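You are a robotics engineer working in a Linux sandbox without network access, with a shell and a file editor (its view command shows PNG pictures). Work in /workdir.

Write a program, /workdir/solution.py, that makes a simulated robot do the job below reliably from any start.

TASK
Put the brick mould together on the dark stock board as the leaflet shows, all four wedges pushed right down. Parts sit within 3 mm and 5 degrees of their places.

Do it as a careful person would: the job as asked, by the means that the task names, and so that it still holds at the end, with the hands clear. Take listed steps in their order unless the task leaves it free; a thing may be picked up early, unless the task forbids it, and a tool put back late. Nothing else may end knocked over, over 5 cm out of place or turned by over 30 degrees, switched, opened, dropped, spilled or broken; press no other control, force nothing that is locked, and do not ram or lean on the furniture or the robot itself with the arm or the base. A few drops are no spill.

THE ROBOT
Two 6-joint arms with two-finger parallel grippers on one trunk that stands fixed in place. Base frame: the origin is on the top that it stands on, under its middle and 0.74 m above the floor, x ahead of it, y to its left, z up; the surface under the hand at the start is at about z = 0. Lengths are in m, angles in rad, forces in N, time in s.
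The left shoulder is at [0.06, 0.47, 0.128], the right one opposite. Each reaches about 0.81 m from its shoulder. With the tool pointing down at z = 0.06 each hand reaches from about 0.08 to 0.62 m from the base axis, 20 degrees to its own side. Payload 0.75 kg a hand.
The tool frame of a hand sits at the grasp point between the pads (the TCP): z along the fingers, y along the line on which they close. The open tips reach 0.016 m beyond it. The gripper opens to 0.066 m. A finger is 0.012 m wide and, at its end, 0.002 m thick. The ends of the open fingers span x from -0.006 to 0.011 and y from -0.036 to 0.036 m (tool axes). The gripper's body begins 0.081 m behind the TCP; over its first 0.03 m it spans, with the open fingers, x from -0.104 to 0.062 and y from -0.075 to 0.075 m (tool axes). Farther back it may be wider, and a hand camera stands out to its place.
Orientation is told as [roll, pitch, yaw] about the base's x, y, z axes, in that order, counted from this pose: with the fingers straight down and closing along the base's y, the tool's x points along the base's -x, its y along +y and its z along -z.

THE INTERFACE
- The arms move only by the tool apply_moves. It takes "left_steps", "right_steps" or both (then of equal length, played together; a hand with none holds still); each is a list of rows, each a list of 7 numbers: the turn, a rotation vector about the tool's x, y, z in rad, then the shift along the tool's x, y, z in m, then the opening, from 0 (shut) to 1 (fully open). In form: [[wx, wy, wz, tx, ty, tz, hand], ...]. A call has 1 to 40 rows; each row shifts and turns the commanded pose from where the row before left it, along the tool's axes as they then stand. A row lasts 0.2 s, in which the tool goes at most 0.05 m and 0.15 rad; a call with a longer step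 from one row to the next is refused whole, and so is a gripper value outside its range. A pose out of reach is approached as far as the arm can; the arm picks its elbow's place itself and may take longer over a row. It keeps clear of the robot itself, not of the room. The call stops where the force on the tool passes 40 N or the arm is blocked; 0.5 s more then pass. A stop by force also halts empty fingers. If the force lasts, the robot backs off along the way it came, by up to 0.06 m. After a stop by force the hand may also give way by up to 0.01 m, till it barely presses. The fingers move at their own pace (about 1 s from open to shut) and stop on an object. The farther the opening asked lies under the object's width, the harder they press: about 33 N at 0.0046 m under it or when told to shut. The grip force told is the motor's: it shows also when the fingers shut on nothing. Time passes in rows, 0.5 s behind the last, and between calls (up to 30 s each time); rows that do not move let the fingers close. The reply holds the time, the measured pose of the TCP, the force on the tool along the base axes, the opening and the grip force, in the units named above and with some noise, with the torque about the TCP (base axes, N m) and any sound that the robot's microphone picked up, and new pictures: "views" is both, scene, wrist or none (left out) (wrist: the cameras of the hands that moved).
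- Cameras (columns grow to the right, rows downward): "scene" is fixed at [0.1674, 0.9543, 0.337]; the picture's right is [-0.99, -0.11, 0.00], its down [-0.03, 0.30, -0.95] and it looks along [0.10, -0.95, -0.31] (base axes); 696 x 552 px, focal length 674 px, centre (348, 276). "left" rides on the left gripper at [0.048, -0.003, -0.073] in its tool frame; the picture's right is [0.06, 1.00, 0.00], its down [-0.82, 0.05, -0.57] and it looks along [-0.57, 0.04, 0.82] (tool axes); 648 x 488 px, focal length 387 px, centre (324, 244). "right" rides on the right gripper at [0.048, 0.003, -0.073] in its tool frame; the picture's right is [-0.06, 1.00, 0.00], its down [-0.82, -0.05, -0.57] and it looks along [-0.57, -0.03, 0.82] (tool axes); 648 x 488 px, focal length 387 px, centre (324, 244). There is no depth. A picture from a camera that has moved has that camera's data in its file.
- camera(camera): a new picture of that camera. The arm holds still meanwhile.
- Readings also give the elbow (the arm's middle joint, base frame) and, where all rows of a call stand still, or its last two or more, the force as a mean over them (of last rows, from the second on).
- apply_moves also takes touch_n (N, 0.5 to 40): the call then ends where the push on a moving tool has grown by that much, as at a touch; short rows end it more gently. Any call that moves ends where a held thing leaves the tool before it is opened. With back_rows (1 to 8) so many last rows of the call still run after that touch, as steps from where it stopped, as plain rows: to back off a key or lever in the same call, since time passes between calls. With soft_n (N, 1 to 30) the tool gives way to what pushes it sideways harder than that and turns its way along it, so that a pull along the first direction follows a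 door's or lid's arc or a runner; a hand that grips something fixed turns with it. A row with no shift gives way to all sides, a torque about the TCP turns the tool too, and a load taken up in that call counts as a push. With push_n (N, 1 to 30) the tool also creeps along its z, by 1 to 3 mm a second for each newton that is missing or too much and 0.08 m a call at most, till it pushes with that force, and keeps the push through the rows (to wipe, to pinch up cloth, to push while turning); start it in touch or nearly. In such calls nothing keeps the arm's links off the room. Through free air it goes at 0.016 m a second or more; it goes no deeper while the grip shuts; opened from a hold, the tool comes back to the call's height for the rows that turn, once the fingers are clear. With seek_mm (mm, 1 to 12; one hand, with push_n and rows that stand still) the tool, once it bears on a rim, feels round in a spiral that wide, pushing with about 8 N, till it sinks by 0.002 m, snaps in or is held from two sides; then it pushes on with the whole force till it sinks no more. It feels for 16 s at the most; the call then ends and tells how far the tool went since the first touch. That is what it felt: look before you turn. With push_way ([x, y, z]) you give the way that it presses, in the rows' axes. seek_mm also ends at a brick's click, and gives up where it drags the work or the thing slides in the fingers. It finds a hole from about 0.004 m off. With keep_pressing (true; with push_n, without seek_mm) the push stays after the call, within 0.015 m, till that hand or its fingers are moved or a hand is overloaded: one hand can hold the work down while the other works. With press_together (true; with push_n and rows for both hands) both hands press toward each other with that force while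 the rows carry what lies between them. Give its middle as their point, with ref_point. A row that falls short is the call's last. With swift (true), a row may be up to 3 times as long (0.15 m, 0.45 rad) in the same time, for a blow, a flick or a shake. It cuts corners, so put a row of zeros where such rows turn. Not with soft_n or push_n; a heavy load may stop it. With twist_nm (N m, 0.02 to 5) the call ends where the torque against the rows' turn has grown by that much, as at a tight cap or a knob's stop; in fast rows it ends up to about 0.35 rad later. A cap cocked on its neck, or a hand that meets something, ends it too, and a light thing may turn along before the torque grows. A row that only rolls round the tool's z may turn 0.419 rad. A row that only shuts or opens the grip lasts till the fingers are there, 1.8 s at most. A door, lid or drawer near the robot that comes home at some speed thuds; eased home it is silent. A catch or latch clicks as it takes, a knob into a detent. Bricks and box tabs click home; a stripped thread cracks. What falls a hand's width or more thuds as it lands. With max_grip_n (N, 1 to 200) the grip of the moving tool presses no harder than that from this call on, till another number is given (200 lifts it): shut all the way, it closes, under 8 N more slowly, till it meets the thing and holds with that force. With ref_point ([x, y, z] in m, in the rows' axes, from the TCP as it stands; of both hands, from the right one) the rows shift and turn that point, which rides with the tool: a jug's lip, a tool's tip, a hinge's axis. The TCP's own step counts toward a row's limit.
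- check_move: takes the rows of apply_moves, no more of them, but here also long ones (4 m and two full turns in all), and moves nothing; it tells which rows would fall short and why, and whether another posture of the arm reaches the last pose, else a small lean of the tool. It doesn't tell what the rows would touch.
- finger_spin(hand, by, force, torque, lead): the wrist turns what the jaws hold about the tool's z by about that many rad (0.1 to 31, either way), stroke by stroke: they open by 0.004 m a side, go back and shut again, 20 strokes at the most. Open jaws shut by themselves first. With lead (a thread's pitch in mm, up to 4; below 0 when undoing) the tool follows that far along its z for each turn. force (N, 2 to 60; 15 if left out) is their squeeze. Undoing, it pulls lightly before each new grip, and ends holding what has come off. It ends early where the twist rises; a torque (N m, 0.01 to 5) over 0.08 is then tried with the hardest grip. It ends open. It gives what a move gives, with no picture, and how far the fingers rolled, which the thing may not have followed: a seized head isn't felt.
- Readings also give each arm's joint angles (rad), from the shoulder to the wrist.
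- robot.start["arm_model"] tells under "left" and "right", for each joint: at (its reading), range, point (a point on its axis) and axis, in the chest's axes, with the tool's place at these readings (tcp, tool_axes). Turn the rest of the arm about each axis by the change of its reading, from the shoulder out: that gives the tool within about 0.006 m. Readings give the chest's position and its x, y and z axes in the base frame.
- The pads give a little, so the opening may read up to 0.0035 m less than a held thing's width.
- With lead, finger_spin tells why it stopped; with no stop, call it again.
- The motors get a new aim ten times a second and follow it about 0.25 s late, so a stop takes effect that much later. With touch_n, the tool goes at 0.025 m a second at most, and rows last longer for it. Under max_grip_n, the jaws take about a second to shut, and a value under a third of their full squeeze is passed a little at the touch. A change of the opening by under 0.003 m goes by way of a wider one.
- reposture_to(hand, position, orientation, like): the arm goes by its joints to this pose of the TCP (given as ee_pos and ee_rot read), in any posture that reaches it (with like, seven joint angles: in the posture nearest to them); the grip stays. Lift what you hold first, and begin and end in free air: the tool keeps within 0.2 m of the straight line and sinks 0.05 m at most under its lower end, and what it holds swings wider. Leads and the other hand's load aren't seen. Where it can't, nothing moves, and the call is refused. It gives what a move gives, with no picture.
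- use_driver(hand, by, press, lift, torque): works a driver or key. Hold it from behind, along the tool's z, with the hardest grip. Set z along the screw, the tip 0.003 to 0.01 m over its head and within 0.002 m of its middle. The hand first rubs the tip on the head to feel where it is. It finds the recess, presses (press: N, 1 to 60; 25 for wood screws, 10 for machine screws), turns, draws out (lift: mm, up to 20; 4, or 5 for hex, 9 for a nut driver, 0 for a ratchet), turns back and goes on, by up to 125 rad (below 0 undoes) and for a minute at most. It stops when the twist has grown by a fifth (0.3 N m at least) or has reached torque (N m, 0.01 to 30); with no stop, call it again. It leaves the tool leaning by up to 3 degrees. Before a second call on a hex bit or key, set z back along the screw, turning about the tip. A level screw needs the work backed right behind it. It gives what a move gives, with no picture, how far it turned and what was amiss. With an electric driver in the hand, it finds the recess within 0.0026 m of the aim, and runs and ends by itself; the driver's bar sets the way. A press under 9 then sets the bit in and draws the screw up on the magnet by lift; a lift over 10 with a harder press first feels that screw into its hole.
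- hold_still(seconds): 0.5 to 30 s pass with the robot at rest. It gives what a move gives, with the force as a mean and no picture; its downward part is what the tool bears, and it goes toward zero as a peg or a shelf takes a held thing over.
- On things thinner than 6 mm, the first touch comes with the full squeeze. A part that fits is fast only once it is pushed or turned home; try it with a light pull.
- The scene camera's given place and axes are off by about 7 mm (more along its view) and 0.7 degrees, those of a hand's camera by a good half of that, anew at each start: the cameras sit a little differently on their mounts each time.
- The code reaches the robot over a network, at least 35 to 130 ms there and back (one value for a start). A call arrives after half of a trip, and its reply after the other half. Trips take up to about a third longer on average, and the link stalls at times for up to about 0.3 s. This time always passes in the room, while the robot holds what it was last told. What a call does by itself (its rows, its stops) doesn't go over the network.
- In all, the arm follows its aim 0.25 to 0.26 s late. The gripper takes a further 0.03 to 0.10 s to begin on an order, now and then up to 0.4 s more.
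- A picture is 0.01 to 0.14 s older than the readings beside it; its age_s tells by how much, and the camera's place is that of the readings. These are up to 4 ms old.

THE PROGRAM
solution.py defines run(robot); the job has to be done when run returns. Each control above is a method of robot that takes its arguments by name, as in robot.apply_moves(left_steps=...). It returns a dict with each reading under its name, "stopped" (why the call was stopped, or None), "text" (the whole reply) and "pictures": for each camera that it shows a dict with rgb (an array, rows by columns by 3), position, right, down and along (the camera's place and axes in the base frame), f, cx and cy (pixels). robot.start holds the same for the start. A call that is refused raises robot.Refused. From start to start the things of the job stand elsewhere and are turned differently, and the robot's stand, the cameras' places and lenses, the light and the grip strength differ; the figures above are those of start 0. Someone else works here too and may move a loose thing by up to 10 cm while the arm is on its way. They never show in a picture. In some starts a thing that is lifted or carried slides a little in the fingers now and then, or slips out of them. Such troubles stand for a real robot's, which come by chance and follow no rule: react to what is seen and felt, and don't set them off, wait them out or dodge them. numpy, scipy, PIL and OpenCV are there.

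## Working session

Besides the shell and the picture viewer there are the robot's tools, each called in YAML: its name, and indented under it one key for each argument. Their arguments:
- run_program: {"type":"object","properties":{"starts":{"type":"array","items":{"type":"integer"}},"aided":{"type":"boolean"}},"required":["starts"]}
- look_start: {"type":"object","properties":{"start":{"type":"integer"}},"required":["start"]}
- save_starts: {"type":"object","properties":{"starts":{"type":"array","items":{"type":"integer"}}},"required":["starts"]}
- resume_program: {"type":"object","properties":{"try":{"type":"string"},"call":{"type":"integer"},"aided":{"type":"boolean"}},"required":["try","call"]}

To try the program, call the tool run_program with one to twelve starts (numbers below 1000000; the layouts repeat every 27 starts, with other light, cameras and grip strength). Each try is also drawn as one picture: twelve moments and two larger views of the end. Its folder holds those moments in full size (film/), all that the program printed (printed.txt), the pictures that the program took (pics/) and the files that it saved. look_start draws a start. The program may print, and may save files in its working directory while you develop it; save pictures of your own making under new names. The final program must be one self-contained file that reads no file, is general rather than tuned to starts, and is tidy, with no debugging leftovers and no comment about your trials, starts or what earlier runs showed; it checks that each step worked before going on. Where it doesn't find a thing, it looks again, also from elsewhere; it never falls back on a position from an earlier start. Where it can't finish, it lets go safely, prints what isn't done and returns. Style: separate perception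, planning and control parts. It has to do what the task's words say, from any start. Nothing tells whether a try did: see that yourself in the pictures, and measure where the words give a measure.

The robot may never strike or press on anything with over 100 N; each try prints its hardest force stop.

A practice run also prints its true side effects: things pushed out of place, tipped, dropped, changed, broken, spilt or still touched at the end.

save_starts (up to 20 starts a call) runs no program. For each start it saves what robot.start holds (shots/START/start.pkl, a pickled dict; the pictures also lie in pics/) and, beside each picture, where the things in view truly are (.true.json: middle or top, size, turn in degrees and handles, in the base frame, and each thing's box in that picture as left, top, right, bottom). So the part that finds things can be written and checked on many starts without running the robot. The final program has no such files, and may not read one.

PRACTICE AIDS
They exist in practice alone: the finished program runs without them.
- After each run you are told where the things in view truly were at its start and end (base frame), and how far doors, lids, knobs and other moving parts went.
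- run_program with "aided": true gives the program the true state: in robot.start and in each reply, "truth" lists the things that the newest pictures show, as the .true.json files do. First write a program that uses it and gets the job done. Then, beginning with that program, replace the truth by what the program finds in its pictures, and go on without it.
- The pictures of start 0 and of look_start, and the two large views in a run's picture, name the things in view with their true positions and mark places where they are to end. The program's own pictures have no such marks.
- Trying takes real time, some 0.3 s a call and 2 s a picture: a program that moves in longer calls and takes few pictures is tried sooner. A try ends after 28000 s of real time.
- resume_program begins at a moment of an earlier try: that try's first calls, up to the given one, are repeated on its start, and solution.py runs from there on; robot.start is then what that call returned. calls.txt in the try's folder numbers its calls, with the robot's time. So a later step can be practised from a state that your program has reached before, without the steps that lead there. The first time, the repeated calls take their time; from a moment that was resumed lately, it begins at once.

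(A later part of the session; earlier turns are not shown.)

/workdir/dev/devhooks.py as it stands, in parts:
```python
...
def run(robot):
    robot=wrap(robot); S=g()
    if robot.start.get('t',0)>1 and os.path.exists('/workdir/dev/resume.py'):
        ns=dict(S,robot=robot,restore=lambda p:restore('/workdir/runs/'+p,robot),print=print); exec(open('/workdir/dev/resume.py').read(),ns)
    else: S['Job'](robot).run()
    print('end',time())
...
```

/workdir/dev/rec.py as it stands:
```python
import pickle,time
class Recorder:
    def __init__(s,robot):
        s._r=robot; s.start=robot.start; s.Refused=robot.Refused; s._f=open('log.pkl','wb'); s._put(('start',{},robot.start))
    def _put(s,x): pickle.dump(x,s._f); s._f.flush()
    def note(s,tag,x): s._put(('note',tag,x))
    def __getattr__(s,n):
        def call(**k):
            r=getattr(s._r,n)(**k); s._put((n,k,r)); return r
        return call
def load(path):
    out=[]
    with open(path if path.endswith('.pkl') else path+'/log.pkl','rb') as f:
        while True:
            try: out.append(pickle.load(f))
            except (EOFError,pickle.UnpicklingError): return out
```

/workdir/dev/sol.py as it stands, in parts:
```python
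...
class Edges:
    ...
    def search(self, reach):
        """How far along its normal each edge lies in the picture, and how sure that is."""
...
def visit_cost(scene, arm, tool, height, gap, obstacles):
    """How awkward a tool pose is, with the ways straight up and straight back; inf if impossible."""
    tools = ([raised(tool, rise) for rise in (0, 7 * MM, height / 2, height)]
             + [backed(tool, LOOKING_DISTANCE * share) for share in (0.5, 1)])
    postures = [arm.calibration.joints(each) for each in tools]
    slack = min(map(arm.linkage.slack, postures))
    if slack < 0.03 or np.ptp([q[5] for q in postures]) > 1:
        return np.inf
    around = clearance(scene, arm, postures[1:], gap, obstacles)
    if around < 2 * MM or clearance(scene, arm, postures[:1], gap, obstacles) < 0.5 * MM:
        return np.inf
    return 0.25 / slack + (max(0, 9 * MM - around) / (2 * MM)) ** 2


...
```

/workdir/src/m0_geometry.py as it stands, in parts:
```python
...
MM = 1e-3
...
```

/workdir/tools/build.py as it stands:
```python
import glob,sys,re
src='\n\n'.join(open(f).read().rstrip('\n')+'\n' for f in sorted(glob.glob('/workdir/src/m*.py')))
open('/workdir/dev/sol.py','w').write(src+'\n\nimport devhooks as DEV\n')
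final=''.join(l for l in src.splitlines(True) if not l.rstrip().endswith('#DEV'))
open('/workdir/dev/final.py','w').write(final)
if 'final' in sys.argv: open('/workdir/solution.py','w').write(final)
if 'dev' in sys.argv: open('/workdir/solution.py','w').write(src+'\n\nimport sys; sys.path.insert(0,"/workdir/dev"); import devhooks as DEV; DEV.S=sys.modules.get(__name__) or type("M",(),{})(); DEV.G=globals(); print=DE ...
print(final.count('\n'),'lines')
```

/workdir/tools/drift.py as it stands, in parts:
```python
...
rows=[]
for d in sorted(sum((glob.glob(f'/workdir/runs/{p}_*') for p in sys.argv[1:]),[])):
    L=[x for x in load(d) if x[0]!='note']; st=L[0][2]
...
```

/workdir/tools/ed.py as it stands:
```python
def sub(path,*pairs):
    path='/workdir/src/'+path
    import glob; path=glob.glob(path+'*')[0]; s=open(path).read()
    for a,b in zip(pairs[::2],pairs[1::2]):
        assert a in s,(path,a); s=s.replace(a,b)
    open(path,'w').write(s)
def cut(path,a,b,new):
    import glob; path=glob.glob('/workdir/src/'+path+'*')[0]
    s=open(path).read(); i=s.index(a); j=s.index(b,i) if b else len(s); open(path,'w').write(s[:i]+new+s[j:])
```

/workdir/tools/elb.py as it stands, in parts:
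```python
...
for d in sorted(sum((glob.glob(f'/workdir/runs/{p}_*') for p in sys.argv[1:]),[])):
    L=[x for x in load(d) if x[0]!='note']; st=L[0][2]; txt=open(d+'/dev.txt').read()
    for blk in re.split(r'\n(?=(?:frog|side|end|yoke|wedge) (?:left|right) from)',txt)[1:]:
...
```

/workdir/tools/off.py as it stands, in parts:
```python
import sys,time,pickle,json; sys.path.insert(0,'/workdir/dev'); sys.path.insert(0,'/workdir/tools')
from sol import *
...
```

```bash
cd /workdir && python3 - <<'EOF'
import sys; sys.path.insert(0,'/workdir/tools')
from ed import *
sub('m4','''    return 0.25 / slack + (max(0, 9 * MM - around) / (2 * MM)) ** 2''','''    stretch = max(0, 0.65 - min(q[2] for q in postures))
    return 0.25 / slack + (stretch / 0.08) ** 2 + (max(0, 9 * MM - around) / (2 * MM)) ** 2''')
EOF
export OMP_NUM_THREADS=1 OPENBLAS_NUM_THREADS=1; python3 tools/build.py dev; cd tools; (timeout 570 python3 t_plan.py 7 16 21 11 20 19 0 1 2 3 4 5 6 > ../out/p1.txt 2>&1 &); timeout 560 python3 t_plan.py 8 9 10 12 13 14 15 17 18 22 23 24 25 26 > ../out/p2.txt 2>&1; sleep 90; cat ../out/p1.txt ../out/p2.txt | sed 's/([0-9]*s)//g' | grep "RELAY\|NONE\|!\|\[0\.[0-9][0-9]\]\|/[4-9]"; wc -l ../out/p?.txt
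```

```text
1843 lines
7 [ 0.38 -0.13] fR0/1 sR10/1 RELAY-sL0/2 sR10/1 eR0/1 eL30/2 yR0/2 yL20/2 wR0/1 wR10/1 wL10/1 wL30/3 40
16 [ 0.38 -0.13] RELAY-wR45/5 RELAY-yR0/1 fR0/1 sR10/1 RELAY-sL10/3 sR10/1 eR0/1 eL30/2 yR0/1 yL20/2 wR0/1 wR10/1 wR20/1 wL30/2 64
21 [ 0.38 -0.13] fR0/1 sR10/1 RELAY-sL10/7 sR0/1 eR20/2 eL30/2 yR0/1 yL20/2 wR0/1 wR10/1 wL10/1 wL30/2 55
11 [0.38 0.12] fL0/1 sL10/1 RELAY-sR0/3 sL10/1 eL0/1 eR25/2[0.63] yL10/1 yR20/2 wL0/1 wR10/1 wL10/1 wR30/2 31
20 [0.33 0.12] fL0/1 sL0/1 sR25/3[0.63] eL10/1 eR20/2 yL0/1 yR10/1 wR10/1 wL0/1 wL10/1 RELAY-wR70/5 wR30/2 30
19 [0.38 0.07] fL0/1 sL10/2 RELAY-sR0/3 sR20/2 eL0/1 eR10/1 yR10/1 yL20/3 wL0/1 wR0/1 wL10/1 wR20/1 35
2 [ 0.33 -0.03] fR25/5 sL10/1 sR10/1 eL0/1 eR0/1 yR10/1 RELAY-yR20/5 yL10/1 wL0/1 wR0/1 wL10/1 wR30/2 36
3 [0.38 0.07] RELAY-wR10/2 fL0/1 sL10/2 sR20/2 eL0/1 eR10/1 yL0/1 yR10/2 wL10/1 wR10/1 wL20/1 wR35/3 40
5 [ 0.33 -0.03] RELAY-wL10/2 fR10/1 sL10/1 sR10/1 eL0/1 eR10/1 yR0/1 yL20/2 wL0/1 wR10/1 wL10/1 wR0/1 43
10 [0.38 0.07] RELAY-yL0/2 fL0/1 sL10/2[0.65] RELAY-sR0/2 sL10/1 eL0/1 eR10/1 yL0/1 yR10/1 wL0/1 wR0/1 wL10/1 wR25/2 29
12 [0.38 0.02] fL10/1 sR10/1 sL25/2 eL0/1 eR0/1 yR0/1 yL0/1 wL0/1 wR0/1 wL10/2 wR10/5 30
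15 [0.38 0.02] fL10/1 sR10/1 sL25/2 eR0/1 eL0/1 yR0/1 yL0/1 wL0/1 wR0/1 wL10/1 wedge:NONE 23
17 [ 0.38 -0.03] fR10/1 sL10/2 sR20/2 eR0/1 eL10/1 yR0/1 yL0/1 wR0/1 wL0/1 wL10/1 wedge:NONE 23
26 [ 0.38 -0.03] fR10/1 sL10/2 sR20/2 eL10/1 eR0/1 yL0/1 yR0/1 wR0/1 wR10/1 wL10/1 wL35/7 28
  12 ../out/p1.txt
  14 ../out/p2.txt
  26 total
```

run_program:
  starts: [75,46,56,34,38,30,32,74]
  aided: true

```text
start 75: the program ran to its end; ended at 908 s after 355 calls; force stops 0; side effects: none; picture: runs/021_start75/film.png
truly, at the start (base frame, m): frog block middle [0.119, -0.143, 0.01], turned -143.0 degrees; mould side middle [0.366, 0.094, 0.041], turned 3.0 degrees; mould end middle [0.207, 0.166, 0.041], turned -97.0 degrees; steel yoke middle [0.235, 0.336, 0.022], turned -157.0 degrees; wedge middle [0.325, 0.164, 0.031], turned 113.0 degrees; wedge middle [0.353, 0.256, 0.031], turned -121.0 degrees; mould side middle [0.354, -0.358, 0.041], turned -179.0 degrees; mould end middle [0.216, -0.433, 0.041], turned -119.0 degrees; steel yoke middle [0.315, -0.621, 0.022], turned 67.0 degrees; wedge middle [0.532, -0.403, 0.031], turned -102.0 degrees; wedge middle [0.545, -0.447, 0.031], turned -52.0 degrees; wedge holder middle [0.46, -0.455, 0.024], turned -90.0 degrees; wedge holder middle [0.46, 0.195, 0.024], turned -90.0 degrees; leaflet middle [0.678, -0.174, 0.133], turned -86.0 degrees
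truly, at the end (base frame, m): frog block middle [0.38, -0.13, 0.042], turned -90.0 degrees; mould side middle [0.317, -0.129, 0.061], turned -90.0 degrees; mould end middle [0.207, 0.166, 0.041], turned -97.0 degrees; steel yoke middle [0.235, 0.336, 0.022], turned -157.0 degrees; wedge middle [0.325, 0.164, 0.031], turned 113.0 degrees; wedge middle [0.353, 0.256, 0.031], turned -121.0 degrees; mould side middle [0.444, -0.13, 0.061], turned -90.0 degrees; mould end middle [0.318, -0.402, 0.06], turned -120.0 degrees; steel yoke middle [0.315, -0.621, 0.022], turned 67.0 degrees; wedge middle [0.532, -0.403, 0.031], turned -102.0 degrees; wedge middle [0.545, -0.447, 0.031], turned -52.0 degrees; wedge holder middle [0.46, -0.455, 0.024], turned -90.0 degrees; wedge holder middle [0.46, 0.195, 0.024], turned -90.0 degrees
Setback: the end will not go in [124]
Setback: the end will not go in [178]
Setback: the end will not go in [232]
Setback: the end will not go in [286]
Setback: the end is not to be seen in the hand [326]
Setback: the end is not to be seen in the hand [328]
Setback: the end is not to be seen in the hand [330]
Setback: the end is not to be seen in the hand [332]
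Setback: the end is not to be seen in the hand [334]
Setback: the end is not to be seen in the hand [336]
Setback: the end is not to be seen in the hand [338]
Setback: the end is not to be seen in the hand [340]
Setback: the end is not to be seen in the hand [342]
Setback: the end is not to be seen in the hand [344]
Setback: the end is not to be seen in the hand [346]
Setback: the end is not to be seen in the hand [348]
Setback: the end is not to be seen in the hand [350]
Not done, still to be put in: end, end, yoke, yoke, wedge, wedge, wedge, wedge [355]

start 46: the program ran to its end; ended at 789 s after 313 calls; force stops 0; side effects: none; picture: runs/021_start46/film.png
truly, at the start (base frame, m): frog block middle [0.166, 0.123, 0.01], turned -95.0 degrees; mould side middle [0.405, 0.29, 0.041], turned 1.0 degrees; mould end middle [0.189, 0.234, 0.041], turned -88.0 degrees; steel yoke middle [0.601, 0.419, 0.022], turned 4.0 degrees; wedge middle [0.525, 0.436, 0.031], turned -163.0 degrees; wedge middle [0.336, 0.336, 0.031], turned -60.0 degrees; mould side middle [0.421, -0.152, 0.041], turned -179.0 degrees; mould end middle [0.153, -0.195, 0.041], turned -65.0 degrees; steel yoke middle [0.266, -0.309, 0.022], turned -94.0 degrees; wedge middle [0.449, -0.36, 0.031], turned -39.0 degrees; wedge middle [0.394, -0.372, 0.031], turned 10.0 degrees; wedge holder middle [0.46, -0.255, 0.024], turned -90.0 degrees; wedge holder middle [0.46, 0.395, 0.024], turned -90.0 degrees
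truly, at the end (base frame, m): frog block middle [0.38, 0.07, 0.042], turned -90.0 degrees; mould side middle [0.444, 0.07, 0.061], turned -90.0 degrees; mould end middle [0.38, 0.193, 0.061], turned -90.0 degrees; steel yoke middle [0.38, 0.228, 0.089], turned 90.0 degrees; wedge middle [0.46, 0.228, 0.092], turned -180.0 degrees; wedge middle [0.301, 0.227, 0.092], turned -90.0 degrees; mould side middle [0.316, 0.07, 0.061], turned 90.0 degrees; mould end middle [0.381, -0.053, 0.061], turned -90.0 degrees; steel yoke middle [0.38, -0.088, 0.089], turned -90.0 degrees; wedge middle [0.301, -0.088, 0.092], turned 0.0 degrees; wedge middle [0.459, -0.087, 0.092], turned 0.0 degrees; wedge holder middle [0.46, 0.395, 0.024], turned -90.0 degrees; wedge holder middle [0.46, -0.255, 0.024], turned -90.0 degrees
Setback: something has been moved [12]
Done: the mould is together. [313]

start 56: the program ran to its end; ended at 1160 s after 451 calls; force stops 0; side effects: none; picture: runs/021_start56/film.png
truly, at the start (base frame, m): frog block middle [0.105, -0.025, 0.01], turned 100.0 degrees; mould side middle [0.307, 0.202, 0.041], turned 0.0 degrees; mould end middle [0.217, 0.269, 0.041], turned -101.0 degrees; steel yoke middle [0.197, -0.03, 0.022], turned -7.0 degrees; wedge middle [0.52, 0.288, 0.031], turned -172.0 degrees; wedge middle [0.325, 0.261, 0.036], turned -3.0 degrees; mould side middle [0.356, -0.261, 0.041], turned 179.0 degrees; mould end middle [0.242, -0.335, 0.041], turned -74.0 degrees; steel yoke middle [0.264, -0.469, 0.022], turned -59.0 degrees; wedge middle [0.499, -0.103, 0.031], turned -80.0 degrees; wedge middle [0.347, -0.369, 0.031], turned -33.0 degrees; wedge holder middle [0.41, -0.355, 0.024], turned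 -90.0 degrees; wedge holder middle [0.35, 0.316, 0.024], turned -95.0 degrees; leaflet middle [0.651, -0.069, 0.133], turned -90.0 degrees
truly, at the end (base frame, m): mould side middle [0.266, -0.03, 0.061], turned 90.0 degrees; mould end middle [0.33, 0.093, 0.061], turned -90.0 degrees; steel yoke middle [0.33, 0.128, 0.089], turned 90.0 degrees; wedge middle [0.409, 0.128, 0.092], turned -180.0 degrees; wedge middle [0.251, 0.128, 0.092], turned -1.0 degrees; mould side middle [0.394, -0.031, 0.061], turned -90.0 degrees; mould end middle [0.331, -0.153, 0.061], turned -90.0 degrees; steel yoke middle [0.329, -0.188, 0.089], turned 90.0 degrees; wedge middle [0.408, -0.189, 0.092], turned -90.0 degrees; wedge middle [0.25, -0.189, 0.092], turned 0.0 degrees; wedge holder middle [0.349, 0.316, 0.024], turned -95.0 degrees; wedge holder middle [0.41, -0.355, 0.024], turned -90.0 degrees
Setback: something has been moved [128]
Setback: the end is not right in its place [165]
Setback: the end is not right in its place [192]
Setback: the end is not right in its place [219]
Setback: the end is not right in its place [251]
Done: the mould is together. [451]

start 34: the program ran to its end; ended at 1282 s after 518 calls; force stops 0; side effects: none; picture: runs/021_start34/film.png
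truly, at the start (base frame, m): frog block middle [0.112, -0.127, 0.01], turned -57.0 degrees; mould side middle [0.326, 0.093, 0.041], turned 9.0 degrees; mould end middle [0.357, 0.213, 0.041], turned -77.0 degrees; steel yoke middle [0.196, 0.289, 0.022], turned -29.0 degrees; wedge middle [0.293, 0.278, 0.031], turned 29.0 degrees; wedge middle [0.532, 0.129, 0.031], turned -45.0 degrees; mould side middle [0.265, -0.355, 0.041], turned -178.0 degrees; mould end middle [0.304, -0.452, 0.041], turned -102.0 degrees; steel yoke middle [0.22, -0.576, 0.022], turned -30.0 degrees; wedge middle [0.504, -0.367, 0.031], turned -117.0 degrees; wedge middle [0.392, -0.512, 0.031], turned -109.0 degrees; wedge holder middle [0.46, -0.455, 0.024], turned -90.0 degrees; wedge holder middle [0.46, 0.195, 0.024], turned -90.0 degrees; leaflet middle [0.679, -0.229, 0.133], turned -95.0 degrees
truly, at the end (base frame, m): frog block middle [0.38, -0.13, 0.042], turned -90.0 degrees; mould side middle [0.316, -0.13, 0.061], turned 90.0 degrees; mould end middle [0.381, -0.007, 0.061], turned -90.0 degrees; steel yoke middle [0.38, 0.029, 0.089], turned -90.0 degrees; wedge middle [0.302, 0.029, 0.092], turned 0.0 degrees; wedge middle [0.46, 0.029, 0.092], turned -90.0 degrees; mould side middle [0.444, -0.13, 0.061], turned -90.0 degrees; mould end middle [0.381, -0.253, 0.061], turned -90.0 degrees; steel yoke middle [0.38, -0.288, 0.089], turned 90.0 degrees; wedge middle [0.301, -0.288, 0.092], turned -90.0 degrees; wedge middle [0.459, -0.288, 0.092], turned -90.0 degrees; wedge holder middle [0.46, -0.455, 0.024], turned -90.0 degrees; wedge holder middle [0.46, 0.195, 0.024], turned -90.0 degrees
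Setback: the side is not right in its place [62]
Setback: the end will not go in [200]
Setback: something has been moved [210]
Setback: the end is not right in its place [244]
Setback: the end is not right in its place [269]
Setback: the end is not right in its place [294]
Setback: the end is not right in its place [318]
Done: the mould is together. [518]

start 38: the program ran to its end; ended at 692 s after 292 calls; force stops 0; side effects: none; picture: runs/021_start38/film.png
truly, at the start (base frame, m): frog block middle [0.116, 0.16, 0.01], turned 53.0 degrees; mould side middle [0.325, 0.349, 0.041], turned -6.0 degrees; mould end middle [0.276, 0.412, 0.041], turned -98.0 degrees; steel yoke middle [0.261, 0.501, 0.022], turned 120.0 degrees; wedge middle [0.392, 0.413, 0.031], turned -91.0 degrees; wedge middle [0.549, 0.321, 0.031], turned -141.0 degrees; mould side middle [0.352, -0.129, 0.041], turned -180.0 degrees; mould end middle [0.267, -0.19, 0.041], turned -90.0 degrees; steel yoke middle [0.248, -0.305, 0.022], turned 161.0 degrees; wedge middle [0.381, -0.254, 0.031], turned 118.0 degrees; wedge middle [0.432, -0.351, 0.031], turned -38.0 degrees; wedge holder middle [0.46, -0.205, 0.024], turned -90.0 degrees; wedge holder middle [0.46, 0.445, 0.024], turned -90.0 degrees; leaflet middle [0.692, 0.17, 0.133], turned -92.0 degrees
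truly, at the end (base frame, m): mould side middle [0.444, 0.121, 0.061], turned -90.0 degrees; mould end middle [0.379, 0.243, 0.061], turned -90.0 degrees; steel yoke middle [0.381, 0.279, 0.089], turned 90.0 degrees; wedge middle [0.46, 0.278, 0.092], turned -179.0 degrees; mould side middle [0.316, 0.12, 0.061], turned 90.0 degrees; mould end middle [0.381, -0.002, 0.061], turned -90.0 degrees; steel yoke middle [0.379, -0.038, 0.089], turned -90.0 degrees; wedge middle [0.459, -0.037, 0.092], turned 90.0 degrees; wedge middle [0.3, -0.037, 0.092], turned 1.0 degrees; wedge holder middle [0.46, 0.445, 0.024], turned -90.0 degrees; wedge holder middle [0.46, -0.205, 0.024], turned -90.0 degrees
Done: the mould is together. [292]

start 30: the program ran to its end; ended at 680 s after 285 calls; force stops 0; side effects: mould end1 is still touched; picture: runs/021_start30/film.png
truly, at the start (base frame, m): frog block middle [0.154, 0.092, 0.01], turned 99.0 degrees; mould side middle [0.336, 0.288, 0.041], turned 3.0 degrees; mould end middle [0.304, 0.373, 0.041], turned -75.0 degrees; steel yoke middle [0.286, 0.452, 0.022], turned -98.0 degrees; wedge middle [0.61, 0.457, 0.031], turned -46.0 degrees; wedge middle [0.533, 0.355, 0.031], turned -68.0 degrees; mould side middle [0.284, -0.159, 0.041], turned -178.0 degrees; mould end middle [0.218, -0.203, 0.041], turned -96.0 degrees; steel yoke middle [0.173, -0.327, 0.022], turned 47.0 degrees; wedge middle [0.494, -0.132, 0.031], turned -144.0 degrees; wedge middle [0.615, -0.161, 0.031], turned 64.0 degrees; wedge holder middle [0.46, -0.255, 0.024], turned -90.0 degrees; wedge holder middle [0.46, 0.395, 0.024], turned -90.0 degrees; leaflet middle [0.706, 0.182, 0.133], turned -89.0 degrees
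truly, at the end (base frame, m): frog block middle [0.381, 0.07, 0.042], turned 90.0 degrees; mould side middle [0.451, 0.069, 0.063], turned -90.0 degrees; mould end middle [0.38, 0.193, 0.061], turned -90.0 degrees; steel yoke middle [0.286, 0.452, 0.022], turned -98.0 degrees; wedge middle [0.61, 0.457, 0.031], turned -46.0 degrees; wedge middle [0.533, 0.355, 0.031], turned -68.0 degrees; mould side middle [0.317, 0.07, 0.061], turned 90.0 degrees; mould end middle [0.368, -0.059, 0.144], turned -91.0 degrees; steel yoke middle [0.173, -0.327, 0.022], turned 47.0 degrees; wedge middle [0.615, -0.161, 0.031], turned 64.0 degrees; wedge holder middle [0.46, -0.255, 0.024], turned -90.0 degrees; wedge holder middle [0.46, 0.395, 0.024], turned -90.0 degrees; leaflet middle [0.706, 0.182, 0.133], turned -89.0 degrees
Setback: the end is not right in its place [160]
Setback: the end is not right in its place [187]
Setback: the end is not right in its place [212]
Setback: the end is not right in its place [239]
Setback: a pose is out of reach [285]
Setback: a pose is out of reach [285]
Setback: a pose is out of reach [285]
Setback: a pose is out of reach [285]
Setback: a pose is out of reach [285]
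Setback: a pose is out of reach [285]
Setback: a pose is out of reach [285]
Setback: a pose is out of reach [285]
Setback: a pose is out of reach [285]
Setback: a pose is out of reach [285]
Setback: a pose is out of reach [285]
Setback: a pose is out of reach [285]
Setback: a pose is out of reach [285]
Not done, still to be put in: end, yoke, yoke, wedge, wedge, wedge, wedge [285]

start 32: the program ran to its end; ended at 804 s after 321 calls; force stops 0; side effects: none; picture: runs/021_start32/film.png
truly, at the start (base frame, m): frog block middle [0.137, 0.065, 0.01], turned 72.0 degrees; mould side middle [0.306, 0.195, 0.041], turned 0.0 degrees; mould end middle [0.167, 0.264, 0.041], turned -91.0 degrees; steel yoke middle [0.217, 0.418, 0.022], turned 9.0 degrees; wedge middle [0.463, 0.326, 0.031], turned 128.0 degrees; wedge middle [0.466, 0.116, 0.031], turned -145.0 degrees; mould side middle [0.287, -0.256, 0.041], turned -178.0 degrees; mould end middle [0.203, -0.353, 0.041], turned -65.0 degrees; steel yoke middle [0.335, -0.396, 0.022], turned 177.0 degrees; wedge middle [0.527, -0.36, 0.031], turned -7.0 degrees; wedge middle [0.277, -0.436, 0.031], turned 3.0 degrees; leaflet middle [0.613, -0.039, 0.133], turned -93.0 degrees; wedge holder middle [0.41, -0.355, 0.024], turned -90.0 degrees; wedge holder middle [0.41, 0.295, 0.024], turned -90.0 degrees
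truly, at the end (base frame, m): frog block middle [0.331, -0.03, 0.042], turned 90.0 degrees; mould side middle [0.259, -0.029, 0.063], turned 90.0 degrees; mould end middle [0.331, 0.093, 0.061], turned -90.0 degrees; steel yoke middle [0.217, 0.418, 0.022], turned 9.0 degrees; wedge middle [0.463, 0.326, 0.031], turned 128.0 degrees; wedge middle [0.509, 0.28, 0.031], turned -120.0 degrees; mould side middle [0.394, -0.031, 0.061], turned -90.0 degrees; mould end middle [0.271, -0.33, 0.06], turned -178.0 degrees; steel yoke middle [0.335, -0.396, 0.022], turned 177.0 degrees; wedge middle [0.527, -0.36, 0.031], turned -7.0 degrees; wedge middle [0.277, -0.436, 0.031], turned 3.0 degrees; wedge holder middle [0.41, -0.355, 0.024], turned -90.0 degrees; wedge holder middle [0.41, 0.295, 0.024], turned -90.0 degrees
Setback: something has been moved [12]
Setback: the end is not right in its place [191]
Setback: the end is not right in its place [228]
Setback: the end is not right in its place [256]
Setback: the end is not to be seen in the hand [292]
Setback: the end is not to be seen in the hand [294]
Setback: the end is not to be seen in the hand [296]
Setback: the end is not to be seen in the hand [298]
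Setback: the end is not to be seen in the hand [300]
Setback: the end is not to be seen in the hand [302]
Setback: the end is not to be seen in the hand [304]
Setback: the end is not to be seen in the hand [306]
Setback: the end is not to be seen in the hand [308]
Setback: the end is not to be seen in the hand [310]
Setback: the end is not to be seen in the hand [312]
Setback: the end is not to be seen in the hand [314]
Setback: the end is not to be seen in the hand [316]
Not done, still to be put in: end, yoke, yoke, wedge, wedge, wedge, wedge [321]

start 74: the program ran to its end; ended at 733 s after 299 calls; force stops 0; side effects: none; picture: runs/021_start74/film.png
truly, at the start (base frame, m): frog block middle [0.179, 0.032, 0.01], turned 92.0 degrees; mould side middle [0.347, 0.337, 0.041], turned 1.0 degrees; mould end middle [0.239, 0.429, 0.041], turned -100.0 degrees; steel yoke middle [0.274, 0.59, 0.022], turned -110.0 degrees; wedge middle [0.601, 0.482, 0.031], turned -83.0 degrees; wedge middle [0.54, 0.395, 0.031], turned -92.0 degrees; mould side middle [0.308, -0.099, 0.041], turned -179.0 degrees; mould end middle [0.288, -0.162, 0.041], turned -91.0 degrees; steel yoke middle [0.238, -0.282, 0.022], turned 107.0 degrees; wedge middle [0.322, -0.337, 0.008], turned 20.0 degrees; wedge middle [0.495, -0.322, 0.031], turned -71.0 degrees; wedge holder middle [0.445, -0.21, 0.024], turned -112.0 degrees; leaflet middle [0.643, 0.016, 0.133], turned -87.0 degrees; wedge holder middle [0.41, 0.445, 0.024], turned -90.0 degrees
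truly, at the end (base frame, m): frog block middle [0.33, 0.12, 0.042], turned 90.0 degrees; mould side middle [0.394, 0.119, 0.061], turned -90.0 degrees; mould end middle [0.33, 0.243, 0.061], turned -91.0 degrees; steel yoke middle [0.331, 0.278, 0.089], turned -91.0 degrees; wedge middle [0.411, 0.276, 0.092], turned -90.0 degrees; wedge middle [0.251, 0.278, 0.092], turned -90.0 degrees; mould side middle [0.266, 0.121, 0.061], turned 90.0 degrees; mould end middle [0.33, -0.003, 0.061], turned -91.0 degrees; steel yoke middle [0.332, -0.038, 0.089], turned -90.0 degrees; wedge middle [0.411, -0.038, 0.092], turned 90.0 degrees; wedge middle [0.252, -0.038, 0.092], turned 0.0 degrees; wedge holder middle [0.41, 0.445, 0.024], turned -90.0 degrees; wedge holder middle [0.445, -0.21, 0.024], turned -112.0 degrees
Done: the mould is together. [299]
```

```bash
cd /workdir && cat > tools/tr.py <<'EOF'
"""tr.py RUN first last kinds : dev log between calls, with truth"""
import sys,re; sys.path.insert(0,'/workdir/dev')
from rec import load
import numpy as np
d='/workdir/runs/'+sys.argv[1]; a,b=int(sys.argv[2]),int(sys.argv[3]); kinds=sys.argv[4].split(',')
L=[x for x in load(d) if x[0]!='note']; n=0
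for line in open(d+'/dev.txt'):
    m=re.search(r'#(\d+)|call (\d+)',line)
    if m: n=int(m.group(1) or m.group(2))
    if a<=n<=b:
        line=re.sub(r' slop \[[^]]*\]','',line.rstrip()); line=re.sub(r' +',' ',line)
        if line.startswith((' align',' cand',' grasp')) and len(sys.argv)<6: continue
        if m and m.group(1): line+='  T '+' '.join(f"{t['name'].split()[-1][0]}({t['centre'][0]*1e3:.0f},{t['centre'][1]*1e3:.0f},{t['centre'][2]*1e3:.0f},{t['yaw']:.0f},t{t['tilt']})" for t in L[n][2].get('truth',[]) if t['name'].split()[-1] in kinds and abs(t['centre'][0]-.36)<.15 and (t['centre'][2]>.055 or len(sys.argv)>5))
        print(line[:230])
EOF
python3 tools/tr.py 021_start30 78 190 side,end
```

```text
 sight #78 0.98 moved [-0.9 1.6 0. 0. -0.1 -5.8]  T s(443,70,61,-90,t0)
 sight #80 0.96 moved [-0.1 0.1 -0. 0. -0. -1. ]  T s(443,70,61,-90,t0)
 held #86 0.96 moved [ 0.6 -0.6 -2.6 3.3 -23.9 -0.4] grip [ 0.7 -0. -2.2 -0.7 21.4 -1.7]  T s(443,70,61,-90,t0) s(283,-159,141,-179,t1)
 held #88 0.93 moved [ 0.6 2.1 2.7 -2.6 27.7 -0.5] grip [ -0.1 -0. 0.2 -1.8 -22.8 -0.1]  T s(443,70,61,-90,t0) s(320,65,117,90,t1)
 held #90 0.91 moved [ 0.3 0.2 0.4 -1.5 1.1 0.2] grip [-0.1 -0. 0.2 -0.5 1.2 0.3]  T s(443,70,61,-90,t0) s(317,65,81,90,t1)
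 lower 5 at 7.5 miss 1.2 [0.8 1.7 0.5]
 lower -4 at 0.0 miss 1.8 [0.6 3.3 0.9]
 placed #98 0.87 moved [ -1.8 -1.1 1.7 -6. -14.3 2.4]  T s(443,70,61,-90,t0) s(316,69,61,90,t0)
end left from [0.305 0.374 0.041] to ('end', 0) lean 0 cost 0.9 t 255 call 98 cpu 53
 sight #101 0.98 moved [ 0.8 -0.1 0. 0. 0. -3.3]  T s(443,70,61,-90,t0) s(316,69,61,90,t0)
 sight #103 0.97 moved [ 0.2 -0.2 0. 0. 0. -2. ]  T s(443,70,61,-90,t0) s(316,69,61,90,t0)
 held #109 0.91 moved [ 1. -0.9 1.1 -1.9 -16. -0.3] grip [-0.6 0.1 -0.2 -2.8 18.3 -0.9]  T s(443,70,61,-90,t0) e(305,373,143,-75,t1) s(316,69,61,90,t0)
 held #111 0.93 moved [-1.5 -0.1 -0.1 -1.2 24. 4.1] grip [ 0.2 0. 1. 4.4 -26.3 2.5]  T s(443,70,61,-90,t0) e(376,196,163,-90,t1) s(316,69,61,90,t0)
 held #113 0.90 moved [-0.2 0.2 -0.1 0.7 0.1 0.8] grip [-0.1 -0. 0. 1.1 -0. 0. ]  T s(443,70,61,-90,t0) e(377,197,154,-90,t0) s(316,69,61,90,t0)
 lower 75 at 79.2 miss 3.0 [ 3.8 -1.2 7.8]
 lower 72 at 76.2 miss 1.7 [-1. 1.6 3.7]
 held #119 0.92 moved [ -8.4 0.4 1.1 1. 124.9 -4.8] grip [ -0.4 -0. 0.5 0.5 -125. -4. ]  T s(443,70,61,-90,t0) e(376,195,137,-90,t6) s(316,69,61,90,t1)
 held #121 0.93 moved [ 0.4 -0.5 -0.1 -3.3 11.8 1.6] grip [ 1.1 -0. -0.5 -1.3 -11.5 2.7]  T s(443,70,61,-90,t0) e(378,195,154,-90,t0) s(316,69,61,90,t0)
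 lower 75 at 77.3 miss 2.5 [ 1.4 -1.5 3.8]
 held #125 0.80 moved [-0.4 0.1 0.2 -4.4 7.5 6.6] grip [ 0.1 -0. -0.1 -3.3 -7.4 6.6]  T s(443,70,61,-90,t0) e(378,194,138,-90,t1) s(316,70,61,90,t0)
 lower 50 at 51.3 miss 1.7 [ 1.3 -1.1 2.6]
 lower 25 at 26.9 miss 2.7 [ 1.3 -4. 3.8]
 lower -4 at 0.8 miss 4.7 [ 2.7 -1.8 7.6]
 placed #132 0.93 moved [-0.6 -0.7 2.7 14.1 3.5 9.4]  T s(443,71,61,-90,t0) e(381,193,61,-90,t0) s(316,71,61,90,t0)
end right from [ 0.219 -0.201 0.041] to ('end', 1) lean 10 cost 1.4 t 332 call 132 cpu 55
 sight #135 0.98 moved [ 0.9 0.5 0. -0. 0. 0.4]  T s(443,71,61,-90,t0) e(381,193,61,-90,t0) s(316,71,61,90,t0)
 sight #137 0.98 moved [-0.2 0.8 -0. -0. -0. 0.6]  T s(443,71,61,-90,t0) e(381,193,61,-90,t0) s(316,71,61,90,t0)
 held #143 0.92 moved [-0.9 0.4 -0.5 12.4 19.7 -2. ] grip [ 0.6 -0. -1.4 -11.6 14.7 -1.5]  T s(443,71,61,-90,t0) e(381,193,61,-90,t0) s(316,71,61,90,t0) e(216,-203,143,-96,t1)
 held #145 0.97 moved [ 0.9 0.5 -0.9 6.7 -14.7 2.9] grip [ 0.3 0.1 0.3 -3. -9.4 -0.7]  T s(443,71,61,-90,t0) e(381,193,61,-90,t0) s(316,71,61,90,t0) e(380,-52,163,-90,t1)
 held #147 0.97 moved [ 0.3 0.1 -0.3 2.7 -3.9 -0.8] grip [ 0.2 0.1 0. -2.7 -2.7 -0.7]  T s(443,71,61,-90,t0) e(381,193,61,-90,t0) s(316,71,61,90,t0) e(380,-54,156,-90,t0)
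 lower 75 at 76.8 miss 0.5 [ 8.7 12.6 2.3]
 held #153 0.94 moved [ 0.7 -0.4 0.5 -3.2 -6.3 -1.8] grip [ 0.1 -0. 0.1 3.7 -5.3 -0.5]  T s(443,71,61,-90,t0) e(381,193,61,-90,t0) s(316,71,61,90,t0) e(380,-53,141,-91,t0)
 lower 50 at 50.1 miss 1.1 [1.1 3.2 2.2]
 lower 25 at 27.1 miss 0.9 [0.7 1.1 3. ]
 lower -4 at -1.9 miss 1.3 [0.9 1.7 2.4]
 placed #160 0.96 moved [ 1.3 -0.3 4.4 0. 31.2 -1.9]  T s(444,70,61,-90,t0) e(381,193,61,-90,t0) s(316,71,61,90,t0) e(380,-53,61,-91,t0)
Setback: the end is not right in its place
end right from [ 0.383 -0.051 0.065] to ('end', 1) lean 20 cost 1.5 t 399 call 160 cpu 57
 sight #162 0.96 moved [ 0. 0.5 0.2 6.7 -7.1 0.7]  T s(444,70,61,-90,t0) e(381,193,61,-90,t0) s(316,71,61,90,t0) e(380,-53,61,-91,t0)
 sight #164 0.93 moved [-0.8 0.5 -2.6 6.7 -1.2 -0.3]  T s(444,70,61,-90,t0) e(381,193,61,-90,t0) s(316,71,61,90,t0) e(380,-53,61,-91,t0)
 held #170 0.92 moved [ 0.7 0.2 -7.9 -0.6 -34.9 -0.4] grip [ 4.2 0.1 -6.4 0.2 -34.6 0.2]  T s(443,70,61,-90,t0) e(381,193,61,-90,t0) s(316,70,61,90,t0) e(379,-53,140,-90,t1)
 held #172 0.97 moved [-0.4 0.3 -1.3 0.1 0.6 -0.1] grip [ 0.2 -0. -0.2 -1. 0.9 -0.5]  T s(443,70,61,-90,t0) e(381,193,61,-90,t0) s(316,70,61,90,t0) e(378,-52,163,-90,t1)
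 held #174 0.95 moved [ 0.2 0.3 0.2 2. -1.7 -0.1] grip [-0. 0. 0.1 -1.1 -1.2 -0.6]  T s(443,70,61,-90,t0) e(381,193,61,-90,t0) s(316,70,61,90,t0) e(380,-54,157,-90,t1)
 lower 75 at 77.5 miss 0.4 [ 6.4 12.9 2.4]
 held #180 0.92 moved [ 0.4 -0.4 0.6 1.2 -3.4 -0.9] grip [-0. 0. 0.1 -0.6 -2.9 -1.6]  T s(443,70,61,-90,t0) e(381,193,61,-90,t0) s(316,70,61,90,t0) e(380,-54,142,-90,t1)
 lower 50 at 52.1 miss 0.8 [0.7 1.8 2.8]
 lower 25 at 27.3 miss 0.8 [ 0.2 -0.1 1.7]
 lower -4 at -1.5 miss 0.7 [0. 1.5 2.5]
 placed #187 0.96 moved [ 0. -0. 4.1 1.8 21.1 3.8]  T s(443,70,61,-90,t0) e(381,193,61,-90,t0) s(316,70,61,90,t0) e(380,-53,61,-90,t0)
Setback: the end is not right in its place
end right from [ 0.382 -0.051 0.065] to ('end', 1) lean 25 cost 1.6 t 454 call 187 cpu 60
 sight #189 0.95 moved [ 0.2 0.3 0.3 1.5 -1.6 1.3]  T s(443,70,61,-90,t0) e(381,193,61,-90,t0) s(316,70,61,90,t0) e(380,-53,61,-90,t0)
```

```bash
cd /workdir && python3 tools/tr.py 021_start32 100 192 side,end; echo; python3 tools/tr.py 021_start56 80 166 side,end
```

```text
 held #101 0.82 moved [ 0.5 -0.1 -0.4 2.3 -12.2 3.2] grip [-0.1 -0. -0.6 -0.3 10.1 3.1]  T s(429,442,140,151,t1)
 held #103 0.86 moved [-0.4 -0.3 -0.2 2. 9.3 -1.9] grip [ 0. 0. 0.1 -0.2 -7.4 -1. ]  T s(267,-30,126,91,t2)
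 held #105 0.93 moved [-0. 0.2 0.8 -1.3 1.8 -1.1] grip [ 0.1 -0. 0.5 -1.6 -2. -0.5]  T s(265,-30,86,90,t1)
 lower 5 at 5.6 miss 1.2 [ 1.2 -2.7 1.1]
 lower -4 at 4.3 miss 1.6 [-0.3 3.8 11. ]
 wiggled at 0.0 miss 0.9 [ 4.9 -10.8 -0.9]
 placed #113 0.94 moved [-2.4 -0.1 3.2 -7.4 17.4 -0.1]  T s(267,-31,61,90,t0)
side right from [ 0.288 -0.255 0.041] to ('side', 0) lean 10 cost 1.6 t 353 call 113 cpu 74
 sight #116 0.98 moved [ 0.1 0.5 0. -0. -0.1 2.9]  T s(267,-31,61,90,t0)
 sight #118 0.98 moved [-0.6 0. 0.1 -0. -0.2 0.1]  T s(267,-31,61,90,t0)
 held #124 0.90 moved [ 1.1 0.5 -1.1 -4.1 -14.6 -8.4] grip [ 0.6 -0. -1.3 -0.8 12.2 -5.3]  T s(267,-31,61,90,t0) s(285,-257,140,-177,t0)
 held #126 0.94 moved [ 0.8 1.6 0.3 -2.4 5.8 2.2] grip [ 0.2 0. 0.3 -0.1 -1.5 3.2]  T s(267,-31,61,90,t0) s(393,-31,115,-90,t1)
 held #128 0.91 moved [-0.7 -0.4 1.1 -1.7 1.8 -0. ] grip [-0.3 0. 0.3 -2.1 -1.2 0.2]  T s(267,-31,61,90,t0) s(394,-32,85,-90,t1)
 lower 5 at 8.2 miss 1.5 [4.5 7.5 1.1]
 lower -4 at -0.2 miss 1.3 [ 4.8 5.1 13.9]
 placed #138 0.95 moved [-3.5 -0.6 3.1 -4.7 15.4 1.9]  T s(267,-31,61,90,t0) s(394,-30,61,-90,t0)
end left from [0.167 0.266 0.041] to ('end', 0) lean 0 cost 1.1 t 414 call 138 cpu 78
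 sight #141 0.98 moved [ 1.3 -1. 0. -0. -0. 13.7]  T s(267,-31,61,90,t0) s(394,-30,61,-90,t0)
 sight #143 0.98 moved [-0.4 -0.2 0. 0. 0. 0.5]  T s(267,-31,61,90,t0) s(394,-30,61,-90,t0)
 held #149 0.95 moved [ 1.2 0.6 0.2 9.3 -8.3 0.9] grip [ 1. 0.1 -1. 10.8 9.5 -0.1]  T s(267,-31,61,90,t0) s(394,-30,61,-90,t0)
 held #151 0.81 moved [ 0.4 -0.8 0.3 -3.6 31.5 -0.5] grip [ 1. -0. 0.7 -1. -28.4 0.9]  T s(267,-31,61,90,t0) e(329,90,163,-91,t1) s(394,-30,61,-90,t0)
 held #153 0.87 moved [ 0.4 0.4 -0.4 0.7 0.1 0.5] grip [ 0.1 -0. -0. -0.1 0.1 -0. ]  T s(267,-31,61,90,t0) e(328,92,156,-91,t1) s(394,-30,61,-90,t0)
 lower 75 at 76.2 miss 1.8 [ 1.4 -1.9 4.5]
 held #157 0.89 moved [ 0.1 -0.2 0.4 -1.6 -0.4 3.8] grip [ 0.1 -0. -0.1 -1.7 0.4 3.2]  T s(266,-30,61,90,t1) e(328,93,137,-91,t2) s(394,-30,61,-90,t0)
 lower 50 at 52.1 miss 2.9 [0.5 1. 3.4]
 lower 25 at 26.1 miss 2.1 [ 1.9 -2.3 3.6]
 lower -4 at 0.3 miss 3.4 [ 3.5 -0.9 8.8]
 placed #164 0.93 moved [ -2.5 0.4 3.5 -11.9 18.7 12.2]  T s(267,-29,61,90,t0) e(330,93,61,-91,t0) s(394,-31,61,-90,t0)
end right from [ 0.204 -0.351 0.041] to ('end', 1) lean 0 cost 1.3 t 470 call 164 cpu 80
 sight #167 0.98 moved [-1.1 -1.2 0. -0. 0. 13.6]  T s(267,-29,61,90,t0) e(330,93,61,-91,t0) s(394,-31,61,-90,t0)
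 sight #169 0.94 moved [-0.1 0.1 0. -0. 0. -1.8]  T s(267,-29,61,90,t0) e(330,93,61,-91,t0) s(394,-31,61,-90,t0)
 held #175 0.92 moved [ 1.2 0.3 -1.6 1.7 -18.1 -6.1] grip [ 0.1 -0.1 -1.3 -0.7 18.3 -6.1]  T s(267,-29,61,90,t0) e(330,93,61,-91,t0) s(394,-31,61,-90,t0)
 held #177 0.81 moved [ 1.1 -0.1 1.4 2.2 27.7 -2.7] grip [ 1.4 0. 0.2 0.7 -24.5 -0.4]  T s(267,-29,61,90,t0) e(330,93,61,-91,t0) s(394,-31,61,-90,t0) e(329,-156,164,-91,t1)
 held #179 0.86 moved [ 0.1 -0.4 0.2 -0.9 6.8 -1. ] grip [ 0.7 0. -0.2 -0. -5.6 -0.5]  T s(267,-29,61,90,t0) e(330,93,61,-91,t0) s(394,-31,61,-90,t0) e(331,-154,156,-91,t0)
 lower 75 at 76.9 miss 1.3 [1.1 1.5 3.9]
 held #184 0.86 moved [ 0.6 0.2 -0.2 -0. 2.7 2.7] grip [ 0.8 0. -0.1 0.7 -2.1 1.2]  T s(267,-29,61,90,t0) e(330,93,61,-91,t0) s(394,-31,61,-90,t0) e(329,-154,138,-91,t1)
 lower 50 at 51.2 miss 2.3 [1.7 2.4 3.7]
 lower 25 at 26.3 miss 1.9 [1.4 1.5 3.6]
 lower -4 at 1.1 miss 2.8 [0.1 0.4 7. ]
 placed #191 0.94 moved [ -3.1 0.8 4.4 -15.3 7.9 14.8]  T s(266,-29,61,90,t0) e(330,93,61,-91,t0) s(394,-31,61,-90,t0) e(330,-153,61,-90,t0)
Setback: the end is not right in its place
end right from [ 0.329 -0.151 0.065] to ('end', 1) lean 10 cost 0.8 t 528 call 191 cpu 83

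 placed #89 0.95 moved [ -2.8 -1. 2.8 -12.5 8.6 -3.6]  T s(267,-31,61,90,t0) s(394,-30,61,-90,t0)
end left from [0.218 0.272 0.041] to ('end', 0) lean 0 cost 1.0 t 259 call 89 cpu 38
 sight #92 0.98 moved [ 1.2 -0.1 0. 0. -0. 6.4]  T s(267,-31,61,90,t0) s(394,-30,61,-90,t0)
 sight #94 0.98 moved [ 0.2 0.3 -0. 0. -0.1 -0.1]  T s(267,-31,61,90,t0) s(394,-30,61,-90,t0)
 held #100 0.94 moved [ 0.8 -0.1 0. 0.6 -21.5 2.4] grip [-1. -0. -0.1 -1.5 22.9 -0.5]  T s(267,-31,61,90,t0) e(218,271,145,-101,t0) s(394,-30,61,-90,t0)
 held #102 0.91 moved [ 0.7 -1.3 -0.3 -2.3 22.7 -1.3] grip [ 1.8 0. 0.7 -0.7 -21.7 -0.5]  T s(267,-31,61,90,t0) e(328,89,161,-92,t1) s(394,-30,61,-90,t0)
 held #104 0.89 moved [-0. -0.3 0. -1. 2.7 0.4] grip [ 0.3 -0. 0. 0.2 -2.7 0.3]  T s(267,-31,61,90,t0) e(328,92,156,-91,t0) s(394,-30,61,-90,t0)
 lower 75 at 81.1 miss 0.6 [ 4.6 -7.7 3.2]
 lower 72 at 74.3 miss 1.4 [ 1.8 -2.2 4.8]
 held #110 0.88 moved [ -6.3 0.3 -0.2 -0.6 100.5 -0.1] grip [ 0.3 -0. -0.7 -0.3 -100.5 -1.6]  T s(264,-31,62,90,t4) e(326,94,136,-91,t7) s(394,-30,61,-90,t0)
 held #112 0.91 moved [-4.3 0. 1.1 2.3 49.1 4.5] grip [ -1. 0. 0.9 4. -49.2 5.7]  T s(267,-31,61,90,t0) e(328,93,159,-91,t2) s(394,-30,61,-90,t0)
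 lower 75 at 74.5 miss 1.9 [ 1.2 -2.5 2.4]
 held #118 0.87 moved [-0.1 0.4 0.4 2.3 4.7 10.1] grip [ 0.2 -0.1 0.1 4. -5.2 9.4]  T s(267,-30,61,90,t0) e(330,93,136,-90,t1) s(394,-30,61,-90,t0)
 lower 50 at 49.3 miss 1.6 [ 0.3 -1.8 2.8]
 lower 25 at 22.8 miss 1.7 [ 0.5 -1.7 2.5]
 lower -4 at -0.3 miss 2.6 [ 0.1 -0.2 16. ]
 placed #125 0.94 moved [-1.6 -0.1 1.7 -8. 6.8 10.7]  T s(266,-29,61,90,t0) e(330,93,61,-91,t0) s(394,-31,61,-90,t0)
end right from [ 0.244 -0.333 0.041] to ('end', 1) lean 0 cost 1.0 t 346 call 125 cpu 41
 sight #128 0.47 moved [ 0.7 -0. 0. -0. -0. 3.7]  T s(266,-29,61,90,t0) e(330,93,61,-91,t0) s(394,-31,61,-90,t0)
Setback: something has been moved
survey 388 call 138 cpu 57 {} leaflet [array([ 0.655, -0.067])] board [ 0.332 -0.028]
 holder(0.352,0.317,0.024) holder(0.412,-0.353,0.024) yoke(0.200,-0.028,0.021) yoke(0.266,-0.468,0.021) wedge(0.522,0.289,0.031) wedge(0.349,-0.367,0.031) wedge(0.328,0.262,0.036) wedge(0.501,-0.101,0.031) end(0.244,-0.333,0.041)
end right from [ 0.244 -0.333 0.041] to ('end', 1) lean 0 cost 1.0 t 388 call 138 cpu 59
 sight #140 0.96 moved [ 0.1 0.4 0. -0. 0.1 2.6]  T s(266,-29,61,90,t0) e(330,93,61,-91,t0) s(394,-31,61,-90,t0)
 sight #142 0.56 moved [ 0.5 -0.3 -0. 0. -0. 0.4]  T s(266,-29,61,90,t0) e(330,93,61,-91,t0) s(394,-31,61,-90,t0)
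 held #148 0.92 moved [ 1.5 0.7 -0.4 -2. -7. -2.9] grip [-0.1 0. -0.4 -0.8 5.9 -3.9]  T s(266,-29,61,90,t0) e(330,93,61,-91,t0) s(394,-31,61,-90,t0) e(244,-334,144,-74,t0)
 held #150 0.82 moved [-0.6 -0.2 1.2 6.6 17.4 -3.4] grip [ 0.9 -0. 0.4 0.8 -19.5 -1.6]  T s(266,-29,61,90,t0) e(330,93,61,-91,t0) s(394,-31,61,-90,t0) e(331,-154,163,-91,t0)
 held #152 0.82 moved [ 0.2 -0.2 0.1 -0.8 1.2 0.1] grip [ 0.3 0. -0. -1.4 -1.6 -0.2]  T s(266,-29,61,90,t0) e(330,93,61,-91,t0) s(394,-31,61,-90,t0) e(331,-154,155,-91,t1)
 lower 75 at 76.8 miss 0.7 [1.6 4.7 5.1]
 held #158 0.77 moved [-0.2 -0.3 0. 0.4 3.2 -0.9] grip [ 0.2 0. -0. 1.4 -3.4 -0.6]  T s(266,-29,61,90,t0) e(330,93,61,-91,t0) s(394,-31,61,-90,t0) e(329,-154,137,-91,t1)
 lower 50 at 54.0 miss 1.3 [0.9 2.4 3.3]
 lower 25 at 28.3 miss 1.1 [1.4 2.9 3.6]
 lower -4 at 0.3 miss 0.3 [1.7 2.1 5.2]
 placed #165 0.97 moved [-3.4 -0.3 3.6 -1.1 12.1 7.2]  T s(266,-30,61,90,t0) e(330,93,61,-91,t0) s(394,-31,61,-90,t0) e(329,-153,61,-90,t0)
Setback: the end is not right in its place
end right from [ 0.329 -0.151 0.065] to ('end', 1) lean 10 cost 0.8 t 465 call 165 cpu 61
```

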